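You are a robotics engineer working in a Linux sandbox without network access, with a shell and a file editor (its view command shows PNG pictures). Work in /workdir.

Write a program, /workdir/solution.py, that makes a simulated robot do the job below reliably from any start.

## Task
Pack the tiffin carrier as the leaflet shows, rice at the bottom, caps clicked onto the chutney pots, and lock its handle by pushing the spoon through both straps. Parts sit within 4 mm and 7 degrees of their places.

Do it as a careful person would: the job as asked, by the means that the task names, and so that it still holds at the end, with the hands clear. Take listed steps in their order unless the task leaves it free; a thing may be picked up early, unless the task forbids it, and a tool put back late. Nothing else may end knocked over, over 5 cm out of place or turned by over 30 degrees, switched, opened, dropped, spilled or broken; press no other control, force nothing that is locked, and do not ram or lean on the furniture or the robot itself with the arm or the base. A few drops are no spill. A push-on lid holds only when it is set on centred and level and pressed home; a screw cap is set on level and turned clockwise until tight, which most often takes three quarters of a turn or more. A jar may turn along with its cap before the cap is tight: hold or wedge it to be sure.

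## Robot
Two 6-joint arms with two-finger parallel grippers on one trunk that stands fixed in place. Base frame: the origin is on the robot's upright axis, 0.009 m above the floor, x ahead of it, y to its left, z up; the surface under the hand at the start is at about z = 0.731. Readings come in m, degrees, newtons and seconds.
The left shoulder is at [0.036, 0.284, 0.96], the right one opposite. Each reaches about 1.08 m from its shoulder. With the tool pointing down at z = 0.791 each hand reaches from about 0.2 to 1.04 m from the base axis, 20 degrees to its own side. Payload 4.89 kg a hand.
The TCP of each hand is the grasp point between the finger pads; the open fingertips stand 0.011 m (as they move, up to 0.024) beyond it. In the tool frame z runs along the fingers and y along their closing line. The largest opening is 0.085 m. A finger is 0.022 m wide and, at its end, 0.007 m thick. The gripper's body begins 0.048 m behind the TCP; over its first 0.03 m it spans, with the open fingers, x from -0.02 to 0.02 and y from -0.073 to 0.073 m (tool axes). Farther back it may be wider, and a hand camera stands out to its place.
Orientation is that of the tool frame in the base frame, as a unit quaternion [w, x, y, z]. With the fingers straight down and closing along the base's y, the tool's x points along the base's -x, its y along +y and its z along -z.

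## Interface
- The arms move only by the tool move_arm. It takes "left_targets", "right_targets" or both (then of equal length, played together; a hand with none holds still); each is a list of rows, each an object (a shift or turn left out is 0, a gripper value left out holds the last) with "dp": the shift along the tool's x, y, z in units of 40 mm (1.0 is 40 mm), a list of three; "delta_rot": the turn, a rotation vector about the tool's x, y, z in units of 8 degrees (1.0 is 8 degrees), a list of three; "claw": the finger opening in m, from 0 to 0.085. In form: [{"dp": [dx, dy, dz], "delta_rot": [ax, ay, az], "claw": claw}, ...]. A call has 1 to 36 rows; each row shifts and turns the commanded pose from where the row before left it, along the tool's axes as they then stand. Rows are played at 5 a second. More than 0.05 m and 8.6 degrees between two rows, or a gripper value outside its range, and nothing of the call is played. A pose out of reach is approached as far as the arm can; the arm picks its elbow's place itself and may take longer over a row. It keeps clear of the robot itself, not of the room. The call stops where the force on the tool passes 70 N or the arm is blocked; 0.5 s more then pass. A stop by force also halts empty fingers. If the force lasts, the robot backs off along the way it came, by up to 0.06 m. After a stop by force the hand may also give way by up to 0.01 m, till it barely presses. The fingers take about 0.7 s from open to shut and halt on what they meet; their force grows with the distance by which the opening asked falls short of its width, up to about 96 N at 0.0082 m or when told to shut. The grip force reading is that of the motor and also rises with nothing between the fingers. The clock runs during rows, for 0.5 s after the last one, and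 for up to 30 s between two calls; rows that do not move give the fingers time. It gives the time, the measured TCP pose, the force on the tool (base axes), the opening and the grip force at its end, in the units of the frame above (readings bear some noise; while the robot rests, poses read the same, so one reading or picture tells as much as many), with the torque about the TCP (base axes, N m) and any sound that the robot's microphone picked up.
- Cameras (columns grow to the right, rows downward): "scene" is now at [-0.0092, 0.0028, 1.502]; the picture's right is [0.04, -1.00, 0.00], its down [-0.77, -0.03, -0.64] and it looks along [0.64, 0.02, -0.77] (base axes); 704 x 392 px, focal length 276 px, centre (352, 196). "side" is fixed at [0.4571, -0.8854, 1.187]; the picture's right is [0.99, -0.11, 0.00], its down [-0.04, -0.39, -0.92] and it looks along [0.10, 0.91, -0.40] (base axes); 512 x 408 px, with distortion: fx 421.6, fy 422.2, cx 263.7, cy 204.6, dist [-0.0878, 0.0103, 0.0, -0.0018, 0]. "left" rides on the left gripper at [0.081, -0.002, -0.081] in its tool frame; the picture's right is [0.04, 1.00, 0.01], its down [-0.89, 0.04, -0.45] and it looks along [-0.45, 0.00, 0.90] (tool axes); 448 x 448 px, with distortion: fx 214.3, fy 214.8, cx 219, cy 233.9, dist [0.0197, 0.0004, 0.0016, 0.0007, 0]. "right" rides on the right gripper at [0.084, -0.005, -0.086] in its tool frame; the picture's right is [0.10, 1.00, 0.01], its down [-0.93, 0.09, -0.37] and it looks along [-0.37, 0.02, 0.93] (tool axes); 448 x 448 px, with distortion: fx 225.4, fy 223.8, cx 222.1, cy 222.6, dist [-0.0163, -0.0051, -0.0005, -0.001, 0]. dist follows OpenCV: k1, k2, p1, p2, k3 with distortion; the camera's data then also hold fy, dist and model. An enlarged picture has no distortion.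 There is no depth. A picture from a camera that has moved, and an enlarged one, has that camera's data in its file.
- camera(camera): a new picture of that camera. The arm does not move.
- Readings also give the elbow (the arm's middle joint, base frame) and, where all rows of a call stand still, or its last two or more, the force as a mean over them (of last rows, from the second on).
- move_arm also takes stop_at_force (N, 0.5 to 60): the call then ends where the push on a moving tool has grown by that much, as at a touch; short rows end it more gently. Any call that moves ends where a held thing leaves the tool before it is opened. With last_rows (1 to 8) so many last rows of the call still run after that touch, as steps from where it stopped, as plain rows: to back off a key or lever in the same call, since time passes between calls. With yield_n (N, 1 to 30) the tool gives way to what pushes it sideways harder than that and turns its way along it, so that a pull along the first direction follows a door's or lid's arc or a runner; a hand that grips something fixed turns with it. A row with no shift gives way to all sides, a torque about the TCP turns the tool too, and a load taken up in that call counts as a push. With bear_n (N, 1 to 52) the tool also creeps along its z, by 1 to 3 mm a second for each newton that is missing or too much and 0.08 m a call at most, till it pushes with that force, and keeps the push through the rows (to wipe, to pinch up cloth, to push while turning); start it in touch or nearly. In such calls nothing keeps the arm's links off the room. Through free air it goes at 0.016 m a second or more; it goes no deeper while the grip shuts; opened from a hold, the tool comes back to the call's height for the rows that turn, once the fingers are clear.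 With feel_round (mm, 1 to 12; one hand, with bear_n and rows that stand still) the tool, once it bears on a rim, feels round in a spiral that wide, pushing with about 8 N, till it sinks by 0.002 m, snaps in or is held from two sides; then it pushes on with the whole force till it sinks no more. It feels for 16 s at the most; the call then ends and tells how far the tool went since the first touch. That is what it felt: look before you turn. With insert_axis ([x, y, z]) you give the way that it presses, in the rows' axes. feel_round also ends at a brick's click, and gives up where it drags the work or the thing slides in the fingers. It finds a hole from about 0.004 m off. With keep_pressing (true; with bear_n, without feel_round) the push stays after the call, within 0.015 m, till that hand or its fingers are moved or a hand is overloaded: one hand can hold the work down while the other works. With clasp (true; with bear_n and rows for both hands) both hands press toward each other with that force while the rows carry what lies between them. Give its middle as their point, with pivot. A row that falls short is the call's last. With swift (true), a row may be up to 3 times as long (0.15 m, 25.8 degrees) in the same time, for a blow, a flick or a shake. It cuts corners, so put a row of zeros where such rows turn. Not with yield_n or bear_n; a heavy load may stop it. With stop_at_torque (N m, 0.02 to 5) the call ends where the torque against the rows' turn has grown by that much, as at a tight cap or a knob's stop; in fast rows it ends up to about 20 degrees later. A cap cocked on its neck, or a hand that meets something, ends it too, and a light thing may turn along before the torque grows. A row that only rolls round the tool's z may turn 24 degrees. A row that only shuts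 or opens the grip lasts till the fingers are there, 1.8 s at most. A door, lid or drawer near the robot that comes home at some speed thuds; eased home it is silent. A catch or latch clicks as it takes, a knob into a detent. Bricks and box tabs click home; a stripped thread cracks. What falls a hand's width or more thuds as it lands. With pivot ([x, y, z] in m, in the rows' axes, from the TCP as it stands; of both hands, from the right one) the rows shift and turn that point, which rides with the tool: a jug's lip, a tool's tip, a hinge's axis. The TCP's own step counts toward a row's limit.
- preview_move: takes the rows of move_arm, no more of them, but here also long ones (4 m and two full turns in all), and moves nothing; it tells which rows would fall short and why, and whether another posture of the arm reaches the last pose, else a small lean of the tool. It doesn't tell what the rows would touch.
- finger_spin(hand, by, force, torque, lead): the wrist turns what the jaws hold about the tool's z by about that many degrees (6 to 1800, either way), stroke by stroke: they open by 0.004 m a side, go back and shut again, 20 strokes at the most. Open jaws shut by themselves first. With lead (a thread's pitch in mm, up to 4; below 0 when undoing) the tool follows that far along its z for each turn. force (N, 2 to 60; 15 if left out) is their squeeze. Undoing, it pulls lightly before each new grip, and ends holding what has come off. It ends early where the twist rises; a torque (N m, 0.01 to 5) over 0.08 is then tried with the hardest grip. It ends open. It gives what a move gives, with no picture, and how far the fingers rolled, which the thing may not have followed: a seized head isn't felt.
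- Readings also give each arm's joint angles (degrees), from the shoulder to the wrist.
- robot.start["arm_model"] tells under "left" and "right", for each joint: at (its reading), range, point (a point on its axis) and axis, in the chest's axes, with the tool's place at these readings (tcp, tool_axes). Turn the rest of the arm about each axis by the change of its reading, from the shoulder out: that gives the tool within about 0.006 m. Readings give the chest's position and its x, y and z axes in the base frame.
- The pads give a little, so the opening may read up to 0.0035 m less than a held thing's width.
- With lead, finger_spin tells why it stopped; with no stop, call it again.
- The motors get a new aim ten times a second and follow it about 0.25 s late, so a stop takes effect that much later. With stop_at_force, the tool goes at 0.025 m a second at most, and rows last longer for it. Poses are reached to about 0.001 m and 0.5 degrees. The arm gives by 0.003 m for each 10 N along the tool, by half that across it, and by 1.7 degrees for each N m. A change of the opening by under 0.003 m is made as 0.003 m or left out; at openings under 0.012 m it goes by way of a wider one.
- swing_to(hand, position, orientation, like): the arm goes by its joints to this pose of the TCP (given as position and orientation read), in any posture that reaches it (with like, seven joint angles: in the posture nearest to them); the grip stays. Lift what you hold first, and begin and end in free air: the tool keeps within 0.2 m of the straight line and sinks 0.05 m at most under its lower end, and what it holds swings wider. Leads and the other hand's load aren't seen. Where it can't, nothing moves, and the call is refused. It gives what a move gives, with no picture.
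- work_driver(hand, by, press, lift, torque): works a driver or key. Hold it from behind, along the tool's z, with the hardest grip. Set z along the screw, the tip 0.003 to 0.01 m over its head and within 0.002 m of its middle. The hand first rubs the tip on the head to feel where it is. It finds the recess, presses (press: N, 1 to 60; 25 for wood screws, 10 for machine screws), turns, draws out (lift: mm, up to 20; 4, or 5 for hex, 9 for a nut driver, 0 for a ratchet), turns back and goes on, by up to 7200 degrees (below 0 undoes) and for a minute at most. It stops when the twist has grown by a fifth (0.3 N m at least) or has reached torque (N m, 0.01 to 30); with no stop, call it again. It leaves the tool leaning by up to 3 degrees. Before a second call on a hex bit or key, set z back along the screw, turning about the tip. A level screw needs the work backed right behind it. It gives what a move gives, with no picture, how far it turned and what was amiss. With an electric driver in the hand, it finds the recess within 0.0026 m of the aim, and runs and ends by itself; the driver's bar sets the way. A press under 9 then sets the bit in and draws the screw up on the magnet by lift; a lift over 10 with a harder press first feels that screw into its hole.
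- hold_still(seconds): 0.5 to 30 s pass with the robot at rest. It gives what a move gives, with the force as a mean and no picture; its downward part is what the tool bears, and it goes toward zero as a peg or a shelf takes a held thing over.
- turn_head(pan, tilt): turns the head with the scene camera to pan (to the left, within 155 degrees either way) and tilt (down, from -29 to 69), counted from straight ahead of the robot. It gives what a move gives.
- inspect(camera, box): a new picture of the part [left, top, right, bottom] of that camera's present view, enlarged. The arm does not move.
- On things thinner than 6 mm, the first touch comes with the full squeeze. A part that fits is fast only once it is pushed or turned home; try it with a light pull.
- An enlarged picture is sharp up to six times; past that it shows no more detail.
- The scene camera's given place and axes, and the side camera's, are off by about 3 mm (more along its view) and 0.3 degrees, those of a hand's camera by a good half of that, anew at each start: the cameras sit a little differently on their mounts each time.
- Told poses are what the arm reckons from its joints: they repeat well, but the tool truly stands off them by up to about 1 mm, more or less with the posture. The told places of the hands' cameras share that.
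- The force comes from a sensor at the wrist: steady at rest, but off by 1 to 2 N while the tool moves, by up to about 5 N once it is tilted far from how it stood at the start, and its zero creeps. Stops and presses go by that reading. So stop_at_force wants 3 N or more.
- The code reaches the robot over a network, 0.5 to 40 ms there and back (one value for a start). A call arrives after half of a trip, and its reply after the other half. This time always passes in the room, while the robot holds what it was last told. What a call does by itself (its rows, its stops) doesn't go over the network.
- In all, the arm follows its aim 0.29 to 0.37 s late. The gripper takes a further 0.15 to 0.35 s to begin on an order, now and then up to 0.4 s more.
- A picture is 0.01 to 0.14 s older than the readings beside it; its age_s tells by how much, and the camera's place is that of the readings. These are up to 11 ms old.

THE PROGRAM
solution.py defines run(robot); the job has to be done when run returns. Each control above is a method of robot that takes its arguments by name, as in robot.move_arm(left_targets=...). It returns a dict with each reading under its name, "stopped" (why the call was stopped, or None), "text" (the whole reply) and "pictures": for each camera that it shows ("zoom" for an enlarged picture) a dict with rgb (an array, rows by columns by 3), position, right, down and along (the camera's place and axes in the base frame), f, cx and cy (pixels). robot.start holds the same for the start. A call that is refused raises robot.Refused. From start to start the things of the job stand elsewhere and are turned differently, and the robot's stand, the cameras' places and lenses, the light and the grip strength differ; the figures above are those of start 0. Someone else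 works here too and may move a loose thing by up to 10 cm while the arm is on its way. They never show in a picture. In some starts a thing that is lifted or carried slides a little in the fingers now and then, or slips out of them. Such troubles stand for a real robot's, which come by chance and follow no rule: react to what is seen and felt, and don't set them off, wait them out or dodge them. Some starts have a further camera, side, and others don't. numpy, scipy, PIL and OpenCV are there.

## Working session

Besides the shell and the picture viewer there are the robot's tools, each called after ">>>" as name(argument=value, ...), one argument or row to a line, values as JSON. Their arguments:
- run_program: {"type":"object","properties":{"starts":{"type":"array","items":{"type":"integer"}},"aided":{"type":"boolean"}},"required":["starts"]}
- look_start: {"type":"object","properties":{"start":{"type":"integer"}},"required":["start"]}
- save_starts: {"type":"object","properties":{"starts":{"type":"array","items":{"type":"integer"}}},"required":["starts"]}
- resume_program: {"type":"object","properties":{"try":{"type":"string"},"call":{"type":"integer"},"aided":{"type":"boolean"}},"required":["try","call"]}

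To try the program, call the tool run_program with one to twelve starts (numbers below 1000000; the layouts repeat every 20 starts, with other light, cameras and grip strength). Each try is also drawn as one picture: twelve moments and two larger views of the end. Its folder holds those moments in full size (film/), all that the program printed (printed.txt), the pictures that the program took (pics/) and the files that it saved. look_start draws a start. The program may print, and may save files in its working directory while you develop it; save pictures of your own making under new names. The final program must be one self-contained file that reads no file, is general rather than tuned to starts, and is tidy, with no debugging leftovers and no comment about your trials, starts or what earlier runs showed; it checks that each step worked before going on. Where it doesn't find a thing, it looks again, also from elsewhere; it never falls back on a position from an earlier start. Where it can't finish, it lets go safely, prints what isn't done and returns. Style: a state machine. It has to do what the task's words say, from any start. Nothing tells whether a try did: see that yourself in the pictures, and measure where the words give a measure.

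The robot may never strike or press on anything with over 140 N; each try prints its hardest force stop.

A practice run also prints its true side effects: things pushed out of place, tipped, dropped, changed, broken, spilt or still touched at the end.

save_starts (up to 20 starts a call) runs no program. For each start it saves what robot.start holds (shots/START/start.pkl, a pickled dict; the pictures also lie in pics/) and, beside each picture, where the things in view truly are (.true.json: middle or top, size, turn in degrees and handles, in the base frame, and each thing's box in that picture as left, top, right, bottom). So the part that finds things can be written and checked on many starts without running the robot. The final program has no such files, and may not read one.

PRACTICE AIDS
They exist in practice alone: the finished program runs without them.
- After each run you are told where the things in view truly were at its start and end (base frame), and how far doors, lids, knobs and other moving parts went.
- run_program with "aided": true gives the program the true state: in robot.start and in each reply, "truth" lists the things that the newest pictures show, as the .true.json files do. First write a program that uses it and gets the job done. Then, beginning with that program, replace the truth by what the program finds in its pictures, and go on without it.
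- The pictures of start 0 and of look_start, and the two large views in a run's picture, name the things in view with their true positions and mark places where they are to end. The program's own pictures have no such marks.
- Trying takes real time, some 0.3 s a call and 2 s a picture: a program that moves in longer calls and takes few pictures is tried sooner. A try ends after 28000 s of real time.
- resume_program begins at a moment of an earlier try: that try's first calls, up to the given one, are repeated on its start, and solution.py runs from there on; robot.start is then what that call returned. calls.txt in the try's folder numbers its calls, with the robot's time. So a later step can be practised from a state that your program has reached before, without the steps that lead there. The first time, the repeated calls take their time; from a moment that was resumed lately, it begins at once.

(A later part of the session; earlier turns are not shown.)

```bash
cd /workdir && wc -l src/*.py && ls
```

```text
   106 src/a_geometry.py
    50 src/b_gripper.py
    60 src/c_view.py
   274 src/d_parts.py
   316 src/e_sight.py
   123 src/f_bench.py
   264 src/g_arm.py
   291 src/h_plan.py
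   615 src/i_job.py
  2099 total
dev
exp
pics
runs
shots
solution.py
src
start0
tmp
tools
```

```bash
cd /workdir && cat src/i_job.py
```

```text
# ----------------------------------------------------------------------------------------------------- the job

class State(Enum):
    SURVEY = auto()
    CALIBRATE = auto()
    CHOOSE = auto()
    SEARCH = auto()
    LOOK = auto()
    PLAN = auto()
    TAKE = auto()
    HAND_OVER = auto()
    AIM = auto()
    PLACE = auto()
    THREAD = auto()
    SET_ASIDE = auto()
    PRESS = auto()
    CHECK = auto()
    RECOVER = auto()
    FINISH = auto()


class Grip(Enum):
    GOOD = auto()
    POOR = "it has shifted in the fingers"
    LOST = "it slipped out of the fingers"


SURFACE_GUESS = 740.0
TROUBLES_A_STEP = 12
DODGES = np.r_[circle(0, 0, 1), circle(1.5, 0, 4), circle(2.8, 0, 8)]   # where to try next when a part catches
SPOON_LEGS = (138, 3.5), (24, 20), (0, 3.5)     # how far the spoon has yet to go after each push, and its speed
CALIBRATION_VIEWS = [((0, 0, 1), 270, 0), ((-0.5, 0, 1), 290, 0), ((0, -0.5, 1), 300, -90), ((0.35, 0, 1), 290, -45),
                     ((0, 0.5, 1), 300, 0), ((-0.2, 0, 1), 280, 90), ((0, 0, 1), 430, 45)]


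class Packer:
    """The state machine. Each state is the method of its name, which returns the next state or raises Trouble."""

    def __init__(self, robot):
        self.robot = robot
        self.head = Camera(robot, "scene")
        self.arms = [Arm(robot, "left"), Arm(robot, "right")]
        self.arms[1].other, self.arms[0].other = self.arms
        self.bench = None
        self.packed = {}        # the parts in place, by the name of their step
        self.troubles = 0       # in the present step
        self.part = None        # the part at work,
        self.seat = None        # where it is going,
        self.visit = None       # how the hand gets to it or to its seat,
        self.held = None        # and its pose in the tool frame while it is gripped
        self.way_out = []       # the poses that lead the hand back to the safe height

    def run(self, state=State.SURVEY):
        while state:
            try:
                state = getattr(self, state.name.lower())()
            except (Trouble, self.robot.Refused) as trouble:
                print(f"{self.step.name if self.step else 'end'}: {trouble}")
                self.troubles += 1
                if state is State.FINISH:
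                    break
                state = State.RECOVER if self.troubles < TROUBLES_A_STEP else State.FINISH
        undone = [step.name for step in STEPS if step.name not in self.packed]
        print("Not done: " + ", ".join(undone) if undone else "The tiffin carrier is packed and locked.")

    # ---- states

    def survey(self):
        """Finds the frame, the leaflet and the loose parts roughly, from afar."""
        for arm in self.arms:
            arm.move(arm.parking)
        for eye, y in product([self.head] + self.arms, (0, 250, -250)):
            sights = [(eye.view(middle, 180), middle, (170, 200)) for middle in lattice((520, 800), y, SURFACE_GUESS)]
            frame = best_of(find for sight, scale in product(sights, span(0.9, 1.16, 0.02))
                            for find in recognise(FRAME, *sight, scale))
            if frame:
                break
        else:
            raise Trouble("the frame is nowhere to be seen")
        self.bench = bench = Bench(frame.pose, frame.scale)
        behind = bench.board @ (0, -170, 0)
        leaflet = best_of(recognise(LEAFLET, self.head.view(behind, 230), behind, (100, 170), 1.0))
        bench.parts.append(Part(LEAFLET, leaflet.pose if leaflet else Pose(behind), loose=False))
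        self.move_in()
        bench.notice(self.head_sights())
        return State.CALIBRATE

    def calibrate(self):
        """Learns how each hand's camera sits, and the size of the parts, from views round a tin."""
        bench, rounds, frame_views = self.bench, [], []
        for arm in self.arms:
            self.use(arm)
            tins = [part for part in bench.loose() if part.kind in TINS]
            if not tins:
                raise Trouble("no tin is to be seen")
            tin = min(tins, key=lambda part: apart(part.pose.p, arm.shoulder))
            views = [self.views(self.middle(tin), 95, [direction], distance, yaw)[0]
                     for direction, distance, yaw in CALIBRATION_VIEWS]
            found = measure_size(views, tin.pose, bench.scale)
            if found.quality < 0.5:
                raise Trouble(f"the views of the {arm.name} camera don't agree")
            bench.anchor(Pose((*bench.board.p[:2], found.pose.p[2]), bench.board.axes), found.scale)
            rounds.append((arm, views, found))
        sizes, weights = zip(*((found.scale, (1.02 - found.quality) ** -2) for _, _, found in rounds))
        bench.anchor(bench.board, np.average(sizes, weights=weights))
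        for arm, views, found in reversed(rounds):
            arm.camera.correction = arm.camera.correction @ fit_mount(views, found.pose, bench.scale).correction
            self.use(arm)
            frame_views += self.stereo(Part(FRAME, bench.board.raised(60)), 130)
        found = measure(FRAME, frame_views, bench.board, bench.scale, 30)
        if found.quality < 0.4:
            raise Trouble("the frame isn't where it seemed to be")
        bench.anchor(found.pose, bench.scale)
        self.move_in()
        self.packed["frame"] = bench.frame
        return State.CHOOSE

    def choose(self):
        if not self.step:
            return State.FINISH
        parts = self.bench.loose(self.step.kind)
        if not parts:
            return State.SEARCH
        self.part = min(parts, key=lambda part: (not self.bench.in_carrier(part.pose.p), part.tries))
        self.part.tries += 1
        return State.LOOK

    def search(self):
        """Looks for a missing part from afar, then from close by: all over the bench, and on top of other parts."""
        bench, kind = self.bench, self.step.kind
        self.travel(self.arm.parking)
        bench.notice(self.head_sights())
        for sight in self.sweep(bench.board @ lattice((400, 150, -150, -400), (-150, 30, 210), 0), (140, 170)):
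            bench.notice([sight])
            if kind is HANDLE:
                bench.notice_stray(TOPPLED_HANDLE, sight)
        tops = [part.pose.p + 10 * UP for part in bench.loose() if part.kind in TIERS and kind is not IDLI]
        for sight in self.sweep([np.r_[bench.board.p[:2], self.true_seat().p[2] + 5], *tops], (70, 90)):
            bench.notice_stray(kind, sight)
        if not bench.loose(kind):
            raise Trouble("it is nowhere to be seen")
        return State.CHOOSE

    def look(self):
        """Measures the part and its neighbours."""
        bench, part = self.bench, self.part
        self.use(self.arms[bool(bench.aside(part.pose.p) < 0) or part.kind is SPOON])
        if part.kind.small and bench.in_carrier(part.pose.p):
            self.look_into_carrier()
        views = self.stereo(part, part.kind.radius / 2 + 100)
        bench.notice([(view, np.r_[part.pose.p[:2], bench.board.p[2]], (120, 120)) for view in views])
        if part not in bench.parts:
            close_by = (other for other in bench.loose(part.kind.proper) if apart(other.pose.p, part.pose.p) < 80)
            self.part = part = next(close_by, part)
        for other in bench.loose():
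            if apart(other.pose.p, part.pose.p) < other.kind.radius / 2 + part.kind.radius / 2 + 85:
                if bench.in_carrier(other.pose.p):
                    guess = other.pose.raised(self.true_seat().p[2] - other.pose.p[2])
                    found = measure(other.kind.on_any_ground, views, guess, bench.scale, seated=True)
                else:
                    found = measure(other.kind, views, other.pose, bench.scale)
                likely = other is part or abs(found.pose.p[2] - other.pose.p[2]) < 16
                likely = likely and bench.vacant(found.pose.p, other) and not mistaken(other.kind, views, found)
                if found.quality > 0.45 and likely:
                    other.pose = found.pose
                elif other is part:
                    bench.parts.remove(part)
        if part not in bench.parts:
            raise Trouble("it isn't where it was last seen")
        part.kind = as_it_lies(part.kind, views, part.pose, bench)
        return self.accept() if self.sits_right() and not part.kind.lie else State.PLAN

    def plan(self):
        """Chooses hand and grip, or both hands for a tin. What no grip gets to its seat goes to a free spot first."""
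        bench, part = self.bench, self.part
        pairs = [self.arms, self.arms[::-1]] if part.kind in TINS else []
        singles = [(arm, None) for arm in self.arms if arm.side * bench.aside(part.pose.p) > -200]
        for self.seat, teams in product([self.true_seat()] + bench.free_spots(part), (pairs, singles)):
            visits = {arm: visit for arm, helper in teams if (visit := plan_take(arm, bench, part, self.seat, helper))}
            if visits:
                self.use(min(visits, key=lambda arm: visits[arm].cost + 0.15 * (arm is not self.arm)))
                self.visit = visits[self.arm]
                return State.TAKE
        raise Trouble("no hand can get at it")

    def take(self):
        arm, part, hold, scale = self.arm, self.part, HOLDS[self.part.kind], self.bench.scale
        grip = part.pose.inverse() @ self.visit.goal
        part.grasps += (self.visit.goal,)
        opening = hold.width * scale + OPEN_TO_TAKE
        for helper, offset in self.visit.helpers.items():
            arm.join(helper, offset, self.visit.top, opening)
        self.approach(self.visit, opening)
        view = arm.view(self.middle(part), part.kind.radius * scale + 15)
        found = fit(part.kind, [view], part.pose, scale, (1, 1, 1, 0, 0, 0.5 * bool(part.kind.period)))
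        if found.quality < 0.4:
            raise Trouble("it has moved")
        part.pose = found.pose
        if part.kind is SPOON:
            self.bench.rests = self.bench.rests or part.pose
        goal = part.pose @ grip
        arm.settle(goal.moved(0.7 * LIFT))
        if arm.feel(goal.raised(-hold.dip), 4, speed=12, near=3 + hold.dip) > 3 + hold.dip:
            raise Trouble("the fingers met something")
        self.close_on(arm, hold)
        error = arm.pose.inverse() @ goal
        self.held = turn(y=error.rotation[1]).moved(error.p * (1, 0, 1)) @ grip.inverse()
        if part.kind is SPOON and part.pose.p[2] > self.bench.board.p[2] + TIN_HEIGHT:
            self.way_out = [pose.moved(part.pose.axes[:, 0] * SPOON_STROKE * scale) for pose in (goal, self.way_out[1])]
        if arm.feel(self.way_out[0], 9 if part.kind in TINS else 5, speed=25):
            self.let_go(OPEN_TO_TAKE)
            self.way_out = [aloft(arm, self.bench, arm.goal)]
            raise Trouble("it doesn't come free")
        self.way_out.pop(0)
        self.measure_load()
        self.withdraw()
        if part.kind.lie:
            return State.HAND_OVER
        return State.AIM if self.bench.in_carrier(self.seat.p) else State.SET_ASIDE

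    def hand_over(self):
        """Passes a part that was picked up as it had fallen to the other hand, which takes it the right way up."""
        giver, taker, part, scale = self.arm, self.arm.other, self.part, self.bench.scale
        visit, hold = plan_hand_over(giver, self.bench, part, self.held.inverse()), HOLDS[part.kind.proper]
        if not visit:
            return State.SET_ASIDE
        grip = self.held.inverse() @ visit.helpers[taker]
        ways = {giver: way_to_meeting(giver, visit.goal), taker: way_to_meeting(taker, visit.goal @ self.held @ grip)}
        giver.move(ways[giver][0], speed=100)
        self.way_out = ways[giver][::-1]
        giver.move(*ways[giver], visit.goal, speed=100, rest=2)
        self.measure_load()
        taker.move(ways[taker][0], opening=hold.width * scale + OPEN_TO_TAKE)
        try:
            goal = giver.pose @ self.held @ grip
            taker.move(*ways[taker], rest=2)
            taker.settle(goal @ shift(z=-35))
            if taker.feel(goal, 4, speed=12, near=3) > 3:
                raise Trouble("the other hand's fingers met something")
            self.close_on(taker, hold)
            held = taker.pose.inverse() @ giver.pose @ self.held @ part.kind.lie.scaled(scale)
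            self.let_go(5)
            self.arm, self.held, part.kind, self.way_out = taker, held, part.kind.proper, ways[taker][::-1]
        finally:
            idle = self.arm.other
            idle.move(*ways[idle][::-1], speed=60)
            idle.travel(idle.parking)
        self.withdraw()
        self.measure_load()
        return State.AIM

    def aim(self):
        """Measures the seat with the hand turned as it will be there, so that the camera's errors cancel."""
        arm, bench = self.arm, self.bench
        if not self.find_way_in():
            return State.SET_ASIDE
        base = self.packed[self.step.base]
        base = Part(STRAPS, base.pose) if self.part.kind is HANDLE else base
        tool = Pose(axes=self.visit.goal.axes)
        ahead, views = np.arcsin(tool.axes[2, 0]) / (5 if self.part.kind is SPOON else 2) + 0.05, []
        for side in (0.25, -0.25):
            back = tool @ unit(np.array([np.sin(ahead), side, -np.cos(ahead)]))
            pose = tool.moved(self.middle(base) + 200 * back) @ Pose(-arm.camera.mount.p)
            pose = pose.moved(back * (aloft(arm, bench, pose, self.load).p[2] - pose.p[2]) / back[2])
            self.travel(arm.drawn_in(aloft(arm, bench, pose, self.load)), rest=2)
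            views.append(arm.view(self.middle(base), 125 if base.kind is FRAME else base.kind.radius * 1.2 + 20))
        self.measure_load()
        self.remeasure(base, views)
        if not self.find_way_in():
            return State.SET_ASIDE
        return State.THREAD if self.part.kind is SPOON else State.PLACE

    def place(self):
        arm, hold = self.arm, HOLDS[self.part.kind]
        self.approach(self.visit)
        arm.settle(self.visit.hover)
        self.land(self.visit, hold)
        self.part.pose = self.visit.rest.levelled()
        self.let_go(hold.play)
        self.withdraw()
        return State.CHECK

    def thread(self):
        """Pushes the spoon through one strap after the other, lined up before each with the head's camera."""
        self.approach(self.visit)
        misses = 0
        for stop, speed in SPOON_LEGS:
            while not self.push_spoon(stop, speed, DODGES[misses % len(DODGES)] / 2.7):
                misses += 1
                if misses == 2 * len(DODGES):
                    raise Trouble("it doesn't go through the straps")
        self.part.pose = self.seat
        self.let_go(HOLDS[SPOON].play)
        self.withdraw()
        return State.CHECK

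    def set_aside(self):
        self.put_down()
        raise Trouble("it was set aside for a better grip")

    def check(self):
        """Looks whether the part sits where the leaflet has it."""
        part, scale = self.part, self.bench.scale
        views = self.look_into_carrier() if part.kind.small else self.close_ups(part)
        if part.kind is SPOON:
            self.remeasure(self.packed["handle"], views)
        found = measure(part.kind.on_any_ground, views, self.true_seat(), scale, 12, twist=6, seated=True)
        if found.quality < 0.4 or mistaken(part.kind, views, found):
            raise Trouble("it isn't to be seen in its place")
        part.pose = found.pose
        if not self.sits_right():
            raise Trouble("it doesn't sit right")
        return self.accept()

    def press(self):
        """Presses a cap with the fingertips, harder and harder, until it clicks."""
        for arm in sorted(self.arms, key=lambda arm: arm is not self.arm):
            if visit := plan_press(arm, self.bench, self.part):
                break
        else:
            raise Trouble("no hand can press it")
        self.use(arm)
        self.approach(visit, 0)
        arm.feel(visit.goal.raised(-4), 3, speed=7, near=8)
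        for force in (20, 35, 52):
            if not self.clicked:
                arm.play([{}] * 10, bear_n=force)
        arm.catch_up()
        if not self.clicked:
            raise Trouble("it didn't click")
        self.tick_off()
        self.withdraw()
        self.look_into_carrier()
        return State.CHOOSE

    def recover(self):
        """Brings the hand back to the safe height, and goes on with the part or looks for it anew."""
        grip = self.get_clear()
        if not self.packed:
            return State.SURVEY
        if not self.held:
            return State.CHOOSE
        if grip is Grip.GOOD and self.troubles % 3:
            return State.HAND_OVER if self.part.kind.lie else State.AIM
        return State.SET_ASIDE

    def finish(self):
        """Sets down what is still held, and takes the hand away."""
        self.get_clear()
        if self.held:
            self.put_down()
        self.travel(self.arm.parking)

    # ---- what is being done

    @property
    def step(self):
        """The next step. A part that already lies in the carrier goes to the nearest of its kind's free seats."""
        undone, part = [step for step in STEPS if step.name not in self.packed], self.part
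        if undone and part and part.loose and part.kind is undone[0].kind and self.bench.in_carrier(part.pose.p):
            return min((step for step in undone if step.kind is part.kind),
                       key=lambda step: apart(self.true_seat(step).p, part.pose.p))
        return undone[0] if undone else None

    @property
    def load(self):
        return self.held @ (self.bench.scale * self.part.kind.solid)

    def middle(self, part):
        return part.pose @ (UP * part.kind.level * self.bench.scale)

    def true_seat(self, step=None):
        step = step or self.step
        return self.packed[step.base].pose.levelled() @ step.seat.scaled(self.bench.scale)

    @property
    def clicked(self):
        return any(arm.clicked for arm in self.arms)

    def sits_right(self):
        if self.part.kind is CAP and self.clicked and self.bench.in_carrier(self.part.pose.p):
            return True
        error = self.true_seat().inverse() @ self.part.pose
        lean = 7 if self.part.kind.small else 1 if self.part.kind in TIERS and self.troubles < 4 else 2
        return np.linalg.norm(error.p) < 4 and error.tilt < lean

    def accept(self):
        return State.PRESS if self.part.kind is CAP else self.tick_off()

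    def find_way_in(self):
        self.seat = self.true_seat()
        self.visit = plan_release(self.arm, self.bench, self.part, self.seat, self.held.inverse())
        return self.visit

    def tick_off(self):
        self.part.loose = False
        self.packed[self.step.name] = self.part
        self.troubles = 0
        for arm in self.arms:
            arm.clicked = False
        return State.CHOOSE

    # ---- seeing

    def head_sights(self):
        middles = self.bench.board @ lattice((370, 0, -370), (-130, 170), 0)
        return [(self.head.view(middle, 180), middle, (170, 210)) for middle in middles]

    def sweep(self, places, extent):
        """Sights of one place after the other, as long as the part that is due is missing."""
        for place in places:
            if not self.bench.loose(self.step.kind):
                self.use(self.arms[bool(self.bench.aside(place) < 0)])
                yield self.views(place, extent[1] + 30, [UP], 400)[0], place, extent

    def views(self, point, radius, directions, distance=300, yaw=None):
        views = []
        for pose in vantages(self.arm, self.bench, point, directions, distance, yaw):
            self.travel(pose, rest=2)
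            views.append(self.arm.view(point, radius))
        return views

    def stereo(self, part, radius, spread=0.28):
        """Two views from above, past the carrier's sides; after each trouble from somewhat elsewhere."""
        point, board = self.middle(part), self.bench.board
        outward = board.axes[:, 0] if self.bench.in_carrier(point) else point - board.p
        outward = part.pose.axes[:, 0] if part.kind.proper is SPOON else outward
        change = (0, 25, -25)[self.troubles % 3]
        across = turn(z=change) @ (spread * unit(np.cross(UP, outward)))
        return self.views(point, radius, [UP + across, UP - across], 260, self.arm.yaw(self.arm.goal) + 2 * change)

    def close_ups(self, part):
        spread = 0.2 if part.kind in TINS else 0.28     # a tin's wall would hide what lies in it
        return self.stereo(part, part.kind.radius * self.bench.scale + 15, spread)

    def look_into_carrier(self):
        """Views of the top tin, which is measured anew in them."""
        tin = [part for part in self.packed.values() if part.kind in TINS][-1]
        views = self.close_ups(tin)
        self.remeasure(tin, views)
        return views

    def remeasure(self, part, views):
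        """Brings a part of the carrier, and what lies in it, up to date: the stack shifts a little as it grows."""
        scale, frame = self.bench.scale, self.bench.frame
        kind = SEATED_HANDLE if part.kind is HANDLE else part.kind.on_any_ground
        guesses = [part.pose]
        if kind is not STRAPS:
            guesses.append(triangulate(kind, views, part.pose, scale, 12, height_known=True))
        slack = 3, 3, {FRAME: 0, STRAPS: 0, SEATED_HANDLE: 0.2}.get(kind, 3), 0, 0, 1.5 * bool(kind.period)
        found = refit(kind, views, guesses, scale, slack)
        if found.quality < 0.3:
            raise Trouble(f"the {part.kind.name} isn't to be seen in its place")
        for content in self.bench.contents(part):
            content.pose = found.pose @ part.pose.inverse() @ content.pose
        part.pose = found.pose
        if kind in TINS:
            centred = Pose((*part.pose.p[:2], frame.pose.p[2]), part.pose.axes)
            found = refit(STRAPS, views, [frame.pose, centred], scale, (2, 1, 0, 0, 0, 1))
        if kind in (*TINS, STRAPS) and found.quality > 0.5:
            frame.pose = found.pose

    def judge_grip(self):
        """Sees how the part sits in the fingers, if it still does. The grip on soft food is too light to go by."""
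        arm, kind, scale = self.arm, self.part.kind, self.bench.scale
        view = arm.view(arm.pose @ self.held @ (UP * kind.level * scale), 1.3 * kind.radius * scale + 5)
        found = measure_held(kind, view, arm.pose, self.held, scale, len(arm.team))
        if found.quality > 0.58:
            self.held = arm.pose.inverse() @ found.pose
        if not (found.quality > 0.45 and HOLDS[kind].soft or arm.pinches()):
            return Grip.LOST
        return Grip.GOOD if found.quality > 0.3 and arm.spans(HOLDS[kind].width * scale) else Grip.POOR

    def measure_spoon(self):
        """Sees how the spoon lies against the handle; returns how far it has yet to go."""
        arm, scale = self.arm, self.bench.scale
        if not arm.pinches():
            raise Trouble(Grip.LOST.value)
        view = self.head.view(self.seat @ (70, 0, 0), 115)
        found = sight_spoon(view, self.packed["handle"].pose, arm.pose @ self.held, scale)
        held = arm.pose.inverse() @ found.pose
        if found.quality > 0.45 and np.linalg.norm(held @ (BOWL_AT * scale, 0, 0) - PADS.p) < 20:
            self.held = held
        return (self.seat.inverse() @ arm.pose @ self.held).p[0] / scale

    def measure_load(self):
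        if (grip := self.judge_grip()) is not Grip.GOOD:
            raise Trouble(grip.value)

    # ---- moving

    def move_in(self):
        """Tells the arms where the bench is, and parks them beside the carrier."""
        board = self.bench.board
        for arm in self.arms:
            beside, arm.neighbour = board @ lattice((330 * arm.side, -330 * arm.side), board.p[0] - 420, 440)
            arm.board, arm.parking = board, down().moved(beside)
            arm.move(arm.parking)

    def use(self, arm):
        if arm is not self.arm:
            self.travel(self.arm.parking)
            self.arm = arm

    def travel(self, pose, **options):
        self.arm.travel(pose, 140 if self.held else 200, **options)

    def approach(self, visit, opening=None):
        self.travel(visit.top, opening=opening)
        self.way_out = [visit.top]
        if not self.held:
            self.arm.move(visit.hover, speed=100, rest=2)
        elif self.arm.feel(visit.hover, 4, speed=25):
            raise Trouble("it met something on its way down")
        self.way_out = [visit.hover, visit.top]

    def withdraw(self):
        while self.way_out:
            self.arm.move(self.way_out[0], speed=50 if len(self.way_out) > 1 else 120)
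            self.way_out.pop(0)
        if not self.held:
            self.arm.part_ways()

    def close_on(self, arm, hold):
        """Closes in two goes, as fast fingers dent.

        Jaws that are sent a millimetre past their first touch press hard, so soft food is felt for in small steps.
        """
        width = hold.width * self.bench.scale
        for tighter in 0.2 * self.part.slips + 0.35 * np.arange(10 if hold.soft else 1):
            opening = width - hold.squeeze - tighter
            if width > 12:
                arm.claw(max(opening + 3.2, width + 1.3 - tighter))
            arm.claw(opening)
            if arm.pinches() and arm.spans(width):
                return
        arm.claw(width + OPEN_TO_TAKE)
        raise Trouble("the fingers didn't get hold of it")

    def let_go(self, play):
        """Opens no wider than need be, so that the pads guide what drops."""
        self.held = None
        for wider in (0, 3):
            self.arm.claw(HOLDS[self.part.kind].width * self.bench.scale + play + wider)
            if self.arm.squeeze < 1.2:
                break

    def land(self, visit, hold):
        """Feels the way into the seat, making up for what the part slides in the fingers.

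        Where the part catches on an edge, it tries again a little to the side.
        """
        arm, back = self.arm, unit(visit.way)
        across = unit(np.cross(back, (1, 0, 0)))
        dodges = DODGES @ [across, np.cross(back, across), back]
        aim, load, misses = visit.goal, self.load, 0
        for _ in dodges:
            self.measure_load()
            if np.linalg.norm(self.load - load, axis=1).max() > 2:
                aim, load, misses = visit.rest @ self.held.inverse(), self.load, 0
                if np.linalg.norm((aim.inverse() @ visit.goal).rotation) > 4:
                    raise Trouble("it has turned in the fingers")
            goal = aim.moved(dodges[misses])
            arm.move(goal.moved(back * (back @ (arm.goal.p - goal.p))), speed=20)
            short = arm.feel(goal.moved(-hold.beyond * back), 4, speed=7, near=hold.near + hold.beyond) - hold.beyond
            if hold.beyond and not arm.touched:
                raise Trouble("it finds nothing to rest on")
            if short < hold.near + min(misses, 5) * (self.part.kind in TINS):   # a tin that sags touches down early
                return
            arm.move(goal.moved((short + 3) * back), speed=20, rest=2)
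            misses += 1
        raise Trouble("it doesn't go into its place")

    def push_spoon(self, stop, speed, dodge):
        """Lines the spoon up and pushes it on; tells whether it got there. Where it meets something, it backs off."""
        arm, scale = self.arm, self.bench.scale
        neck, back, to_go = shift(x=58 * scale), scale * self.seat.axes[:, 0], self.measure_spoon()
        aim = self.seat @ neck @ turn(y=dodge[1], z=dodge[0]) @ neck.inverse() @ self.held.inverse()
        arm.settle(aim.moved(to_go * back))
        self.way_out[0] = aim.moved(SPOON_STROKE * back)
        if arm.try_move(aim.moved(stop * back), speed=speed, stop_at_force=3):
            return True
        arm.move(arm.goal.moved(5 * back), speed=20, rest=2)
        return False

    def put_down(self):
        """Sets the part on a free spot, feeling all the way down, as it may hang lower than it should."""
        arm, bench, part = self.arm, self.bench, self.part
        visit = plan_put_down(arm, bench, part, self.held)
        self.travel(visit.top)
        self.way_out = [visit.top]
        if not arm.feel(visit.goal.raised(20), 4, speed=25):
            arm.feel(visit.goal.raised(-HOLDS[part.kind].beyond), 4, speed=7, near=12)
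        part.pose = visit.rest.levelled()
        self.let_go(HOLDS[part.kind].play)
        self.withdraw()

    def get_clear(self):
        """Withdraws the hand, and tells how it holds the part, if it held it."""
        grip = self.held and self.judge_grip()
        if grip is Grip.LOST:
            fallen = (self.arm.pose @ self.held).levelled()
            level = self.true_seat() if self.bench.in_carrier(fallen.p) else self.bench.board
            self.part.pose = fallen.raised(level.p[2] - fallen.p[2])
            self.part.slips += 1
            self.let_go(HOLDS[self.part.kind].play)
        self.withdraw()
        return grip


def run(robot):
    Packer(robot).run()
```

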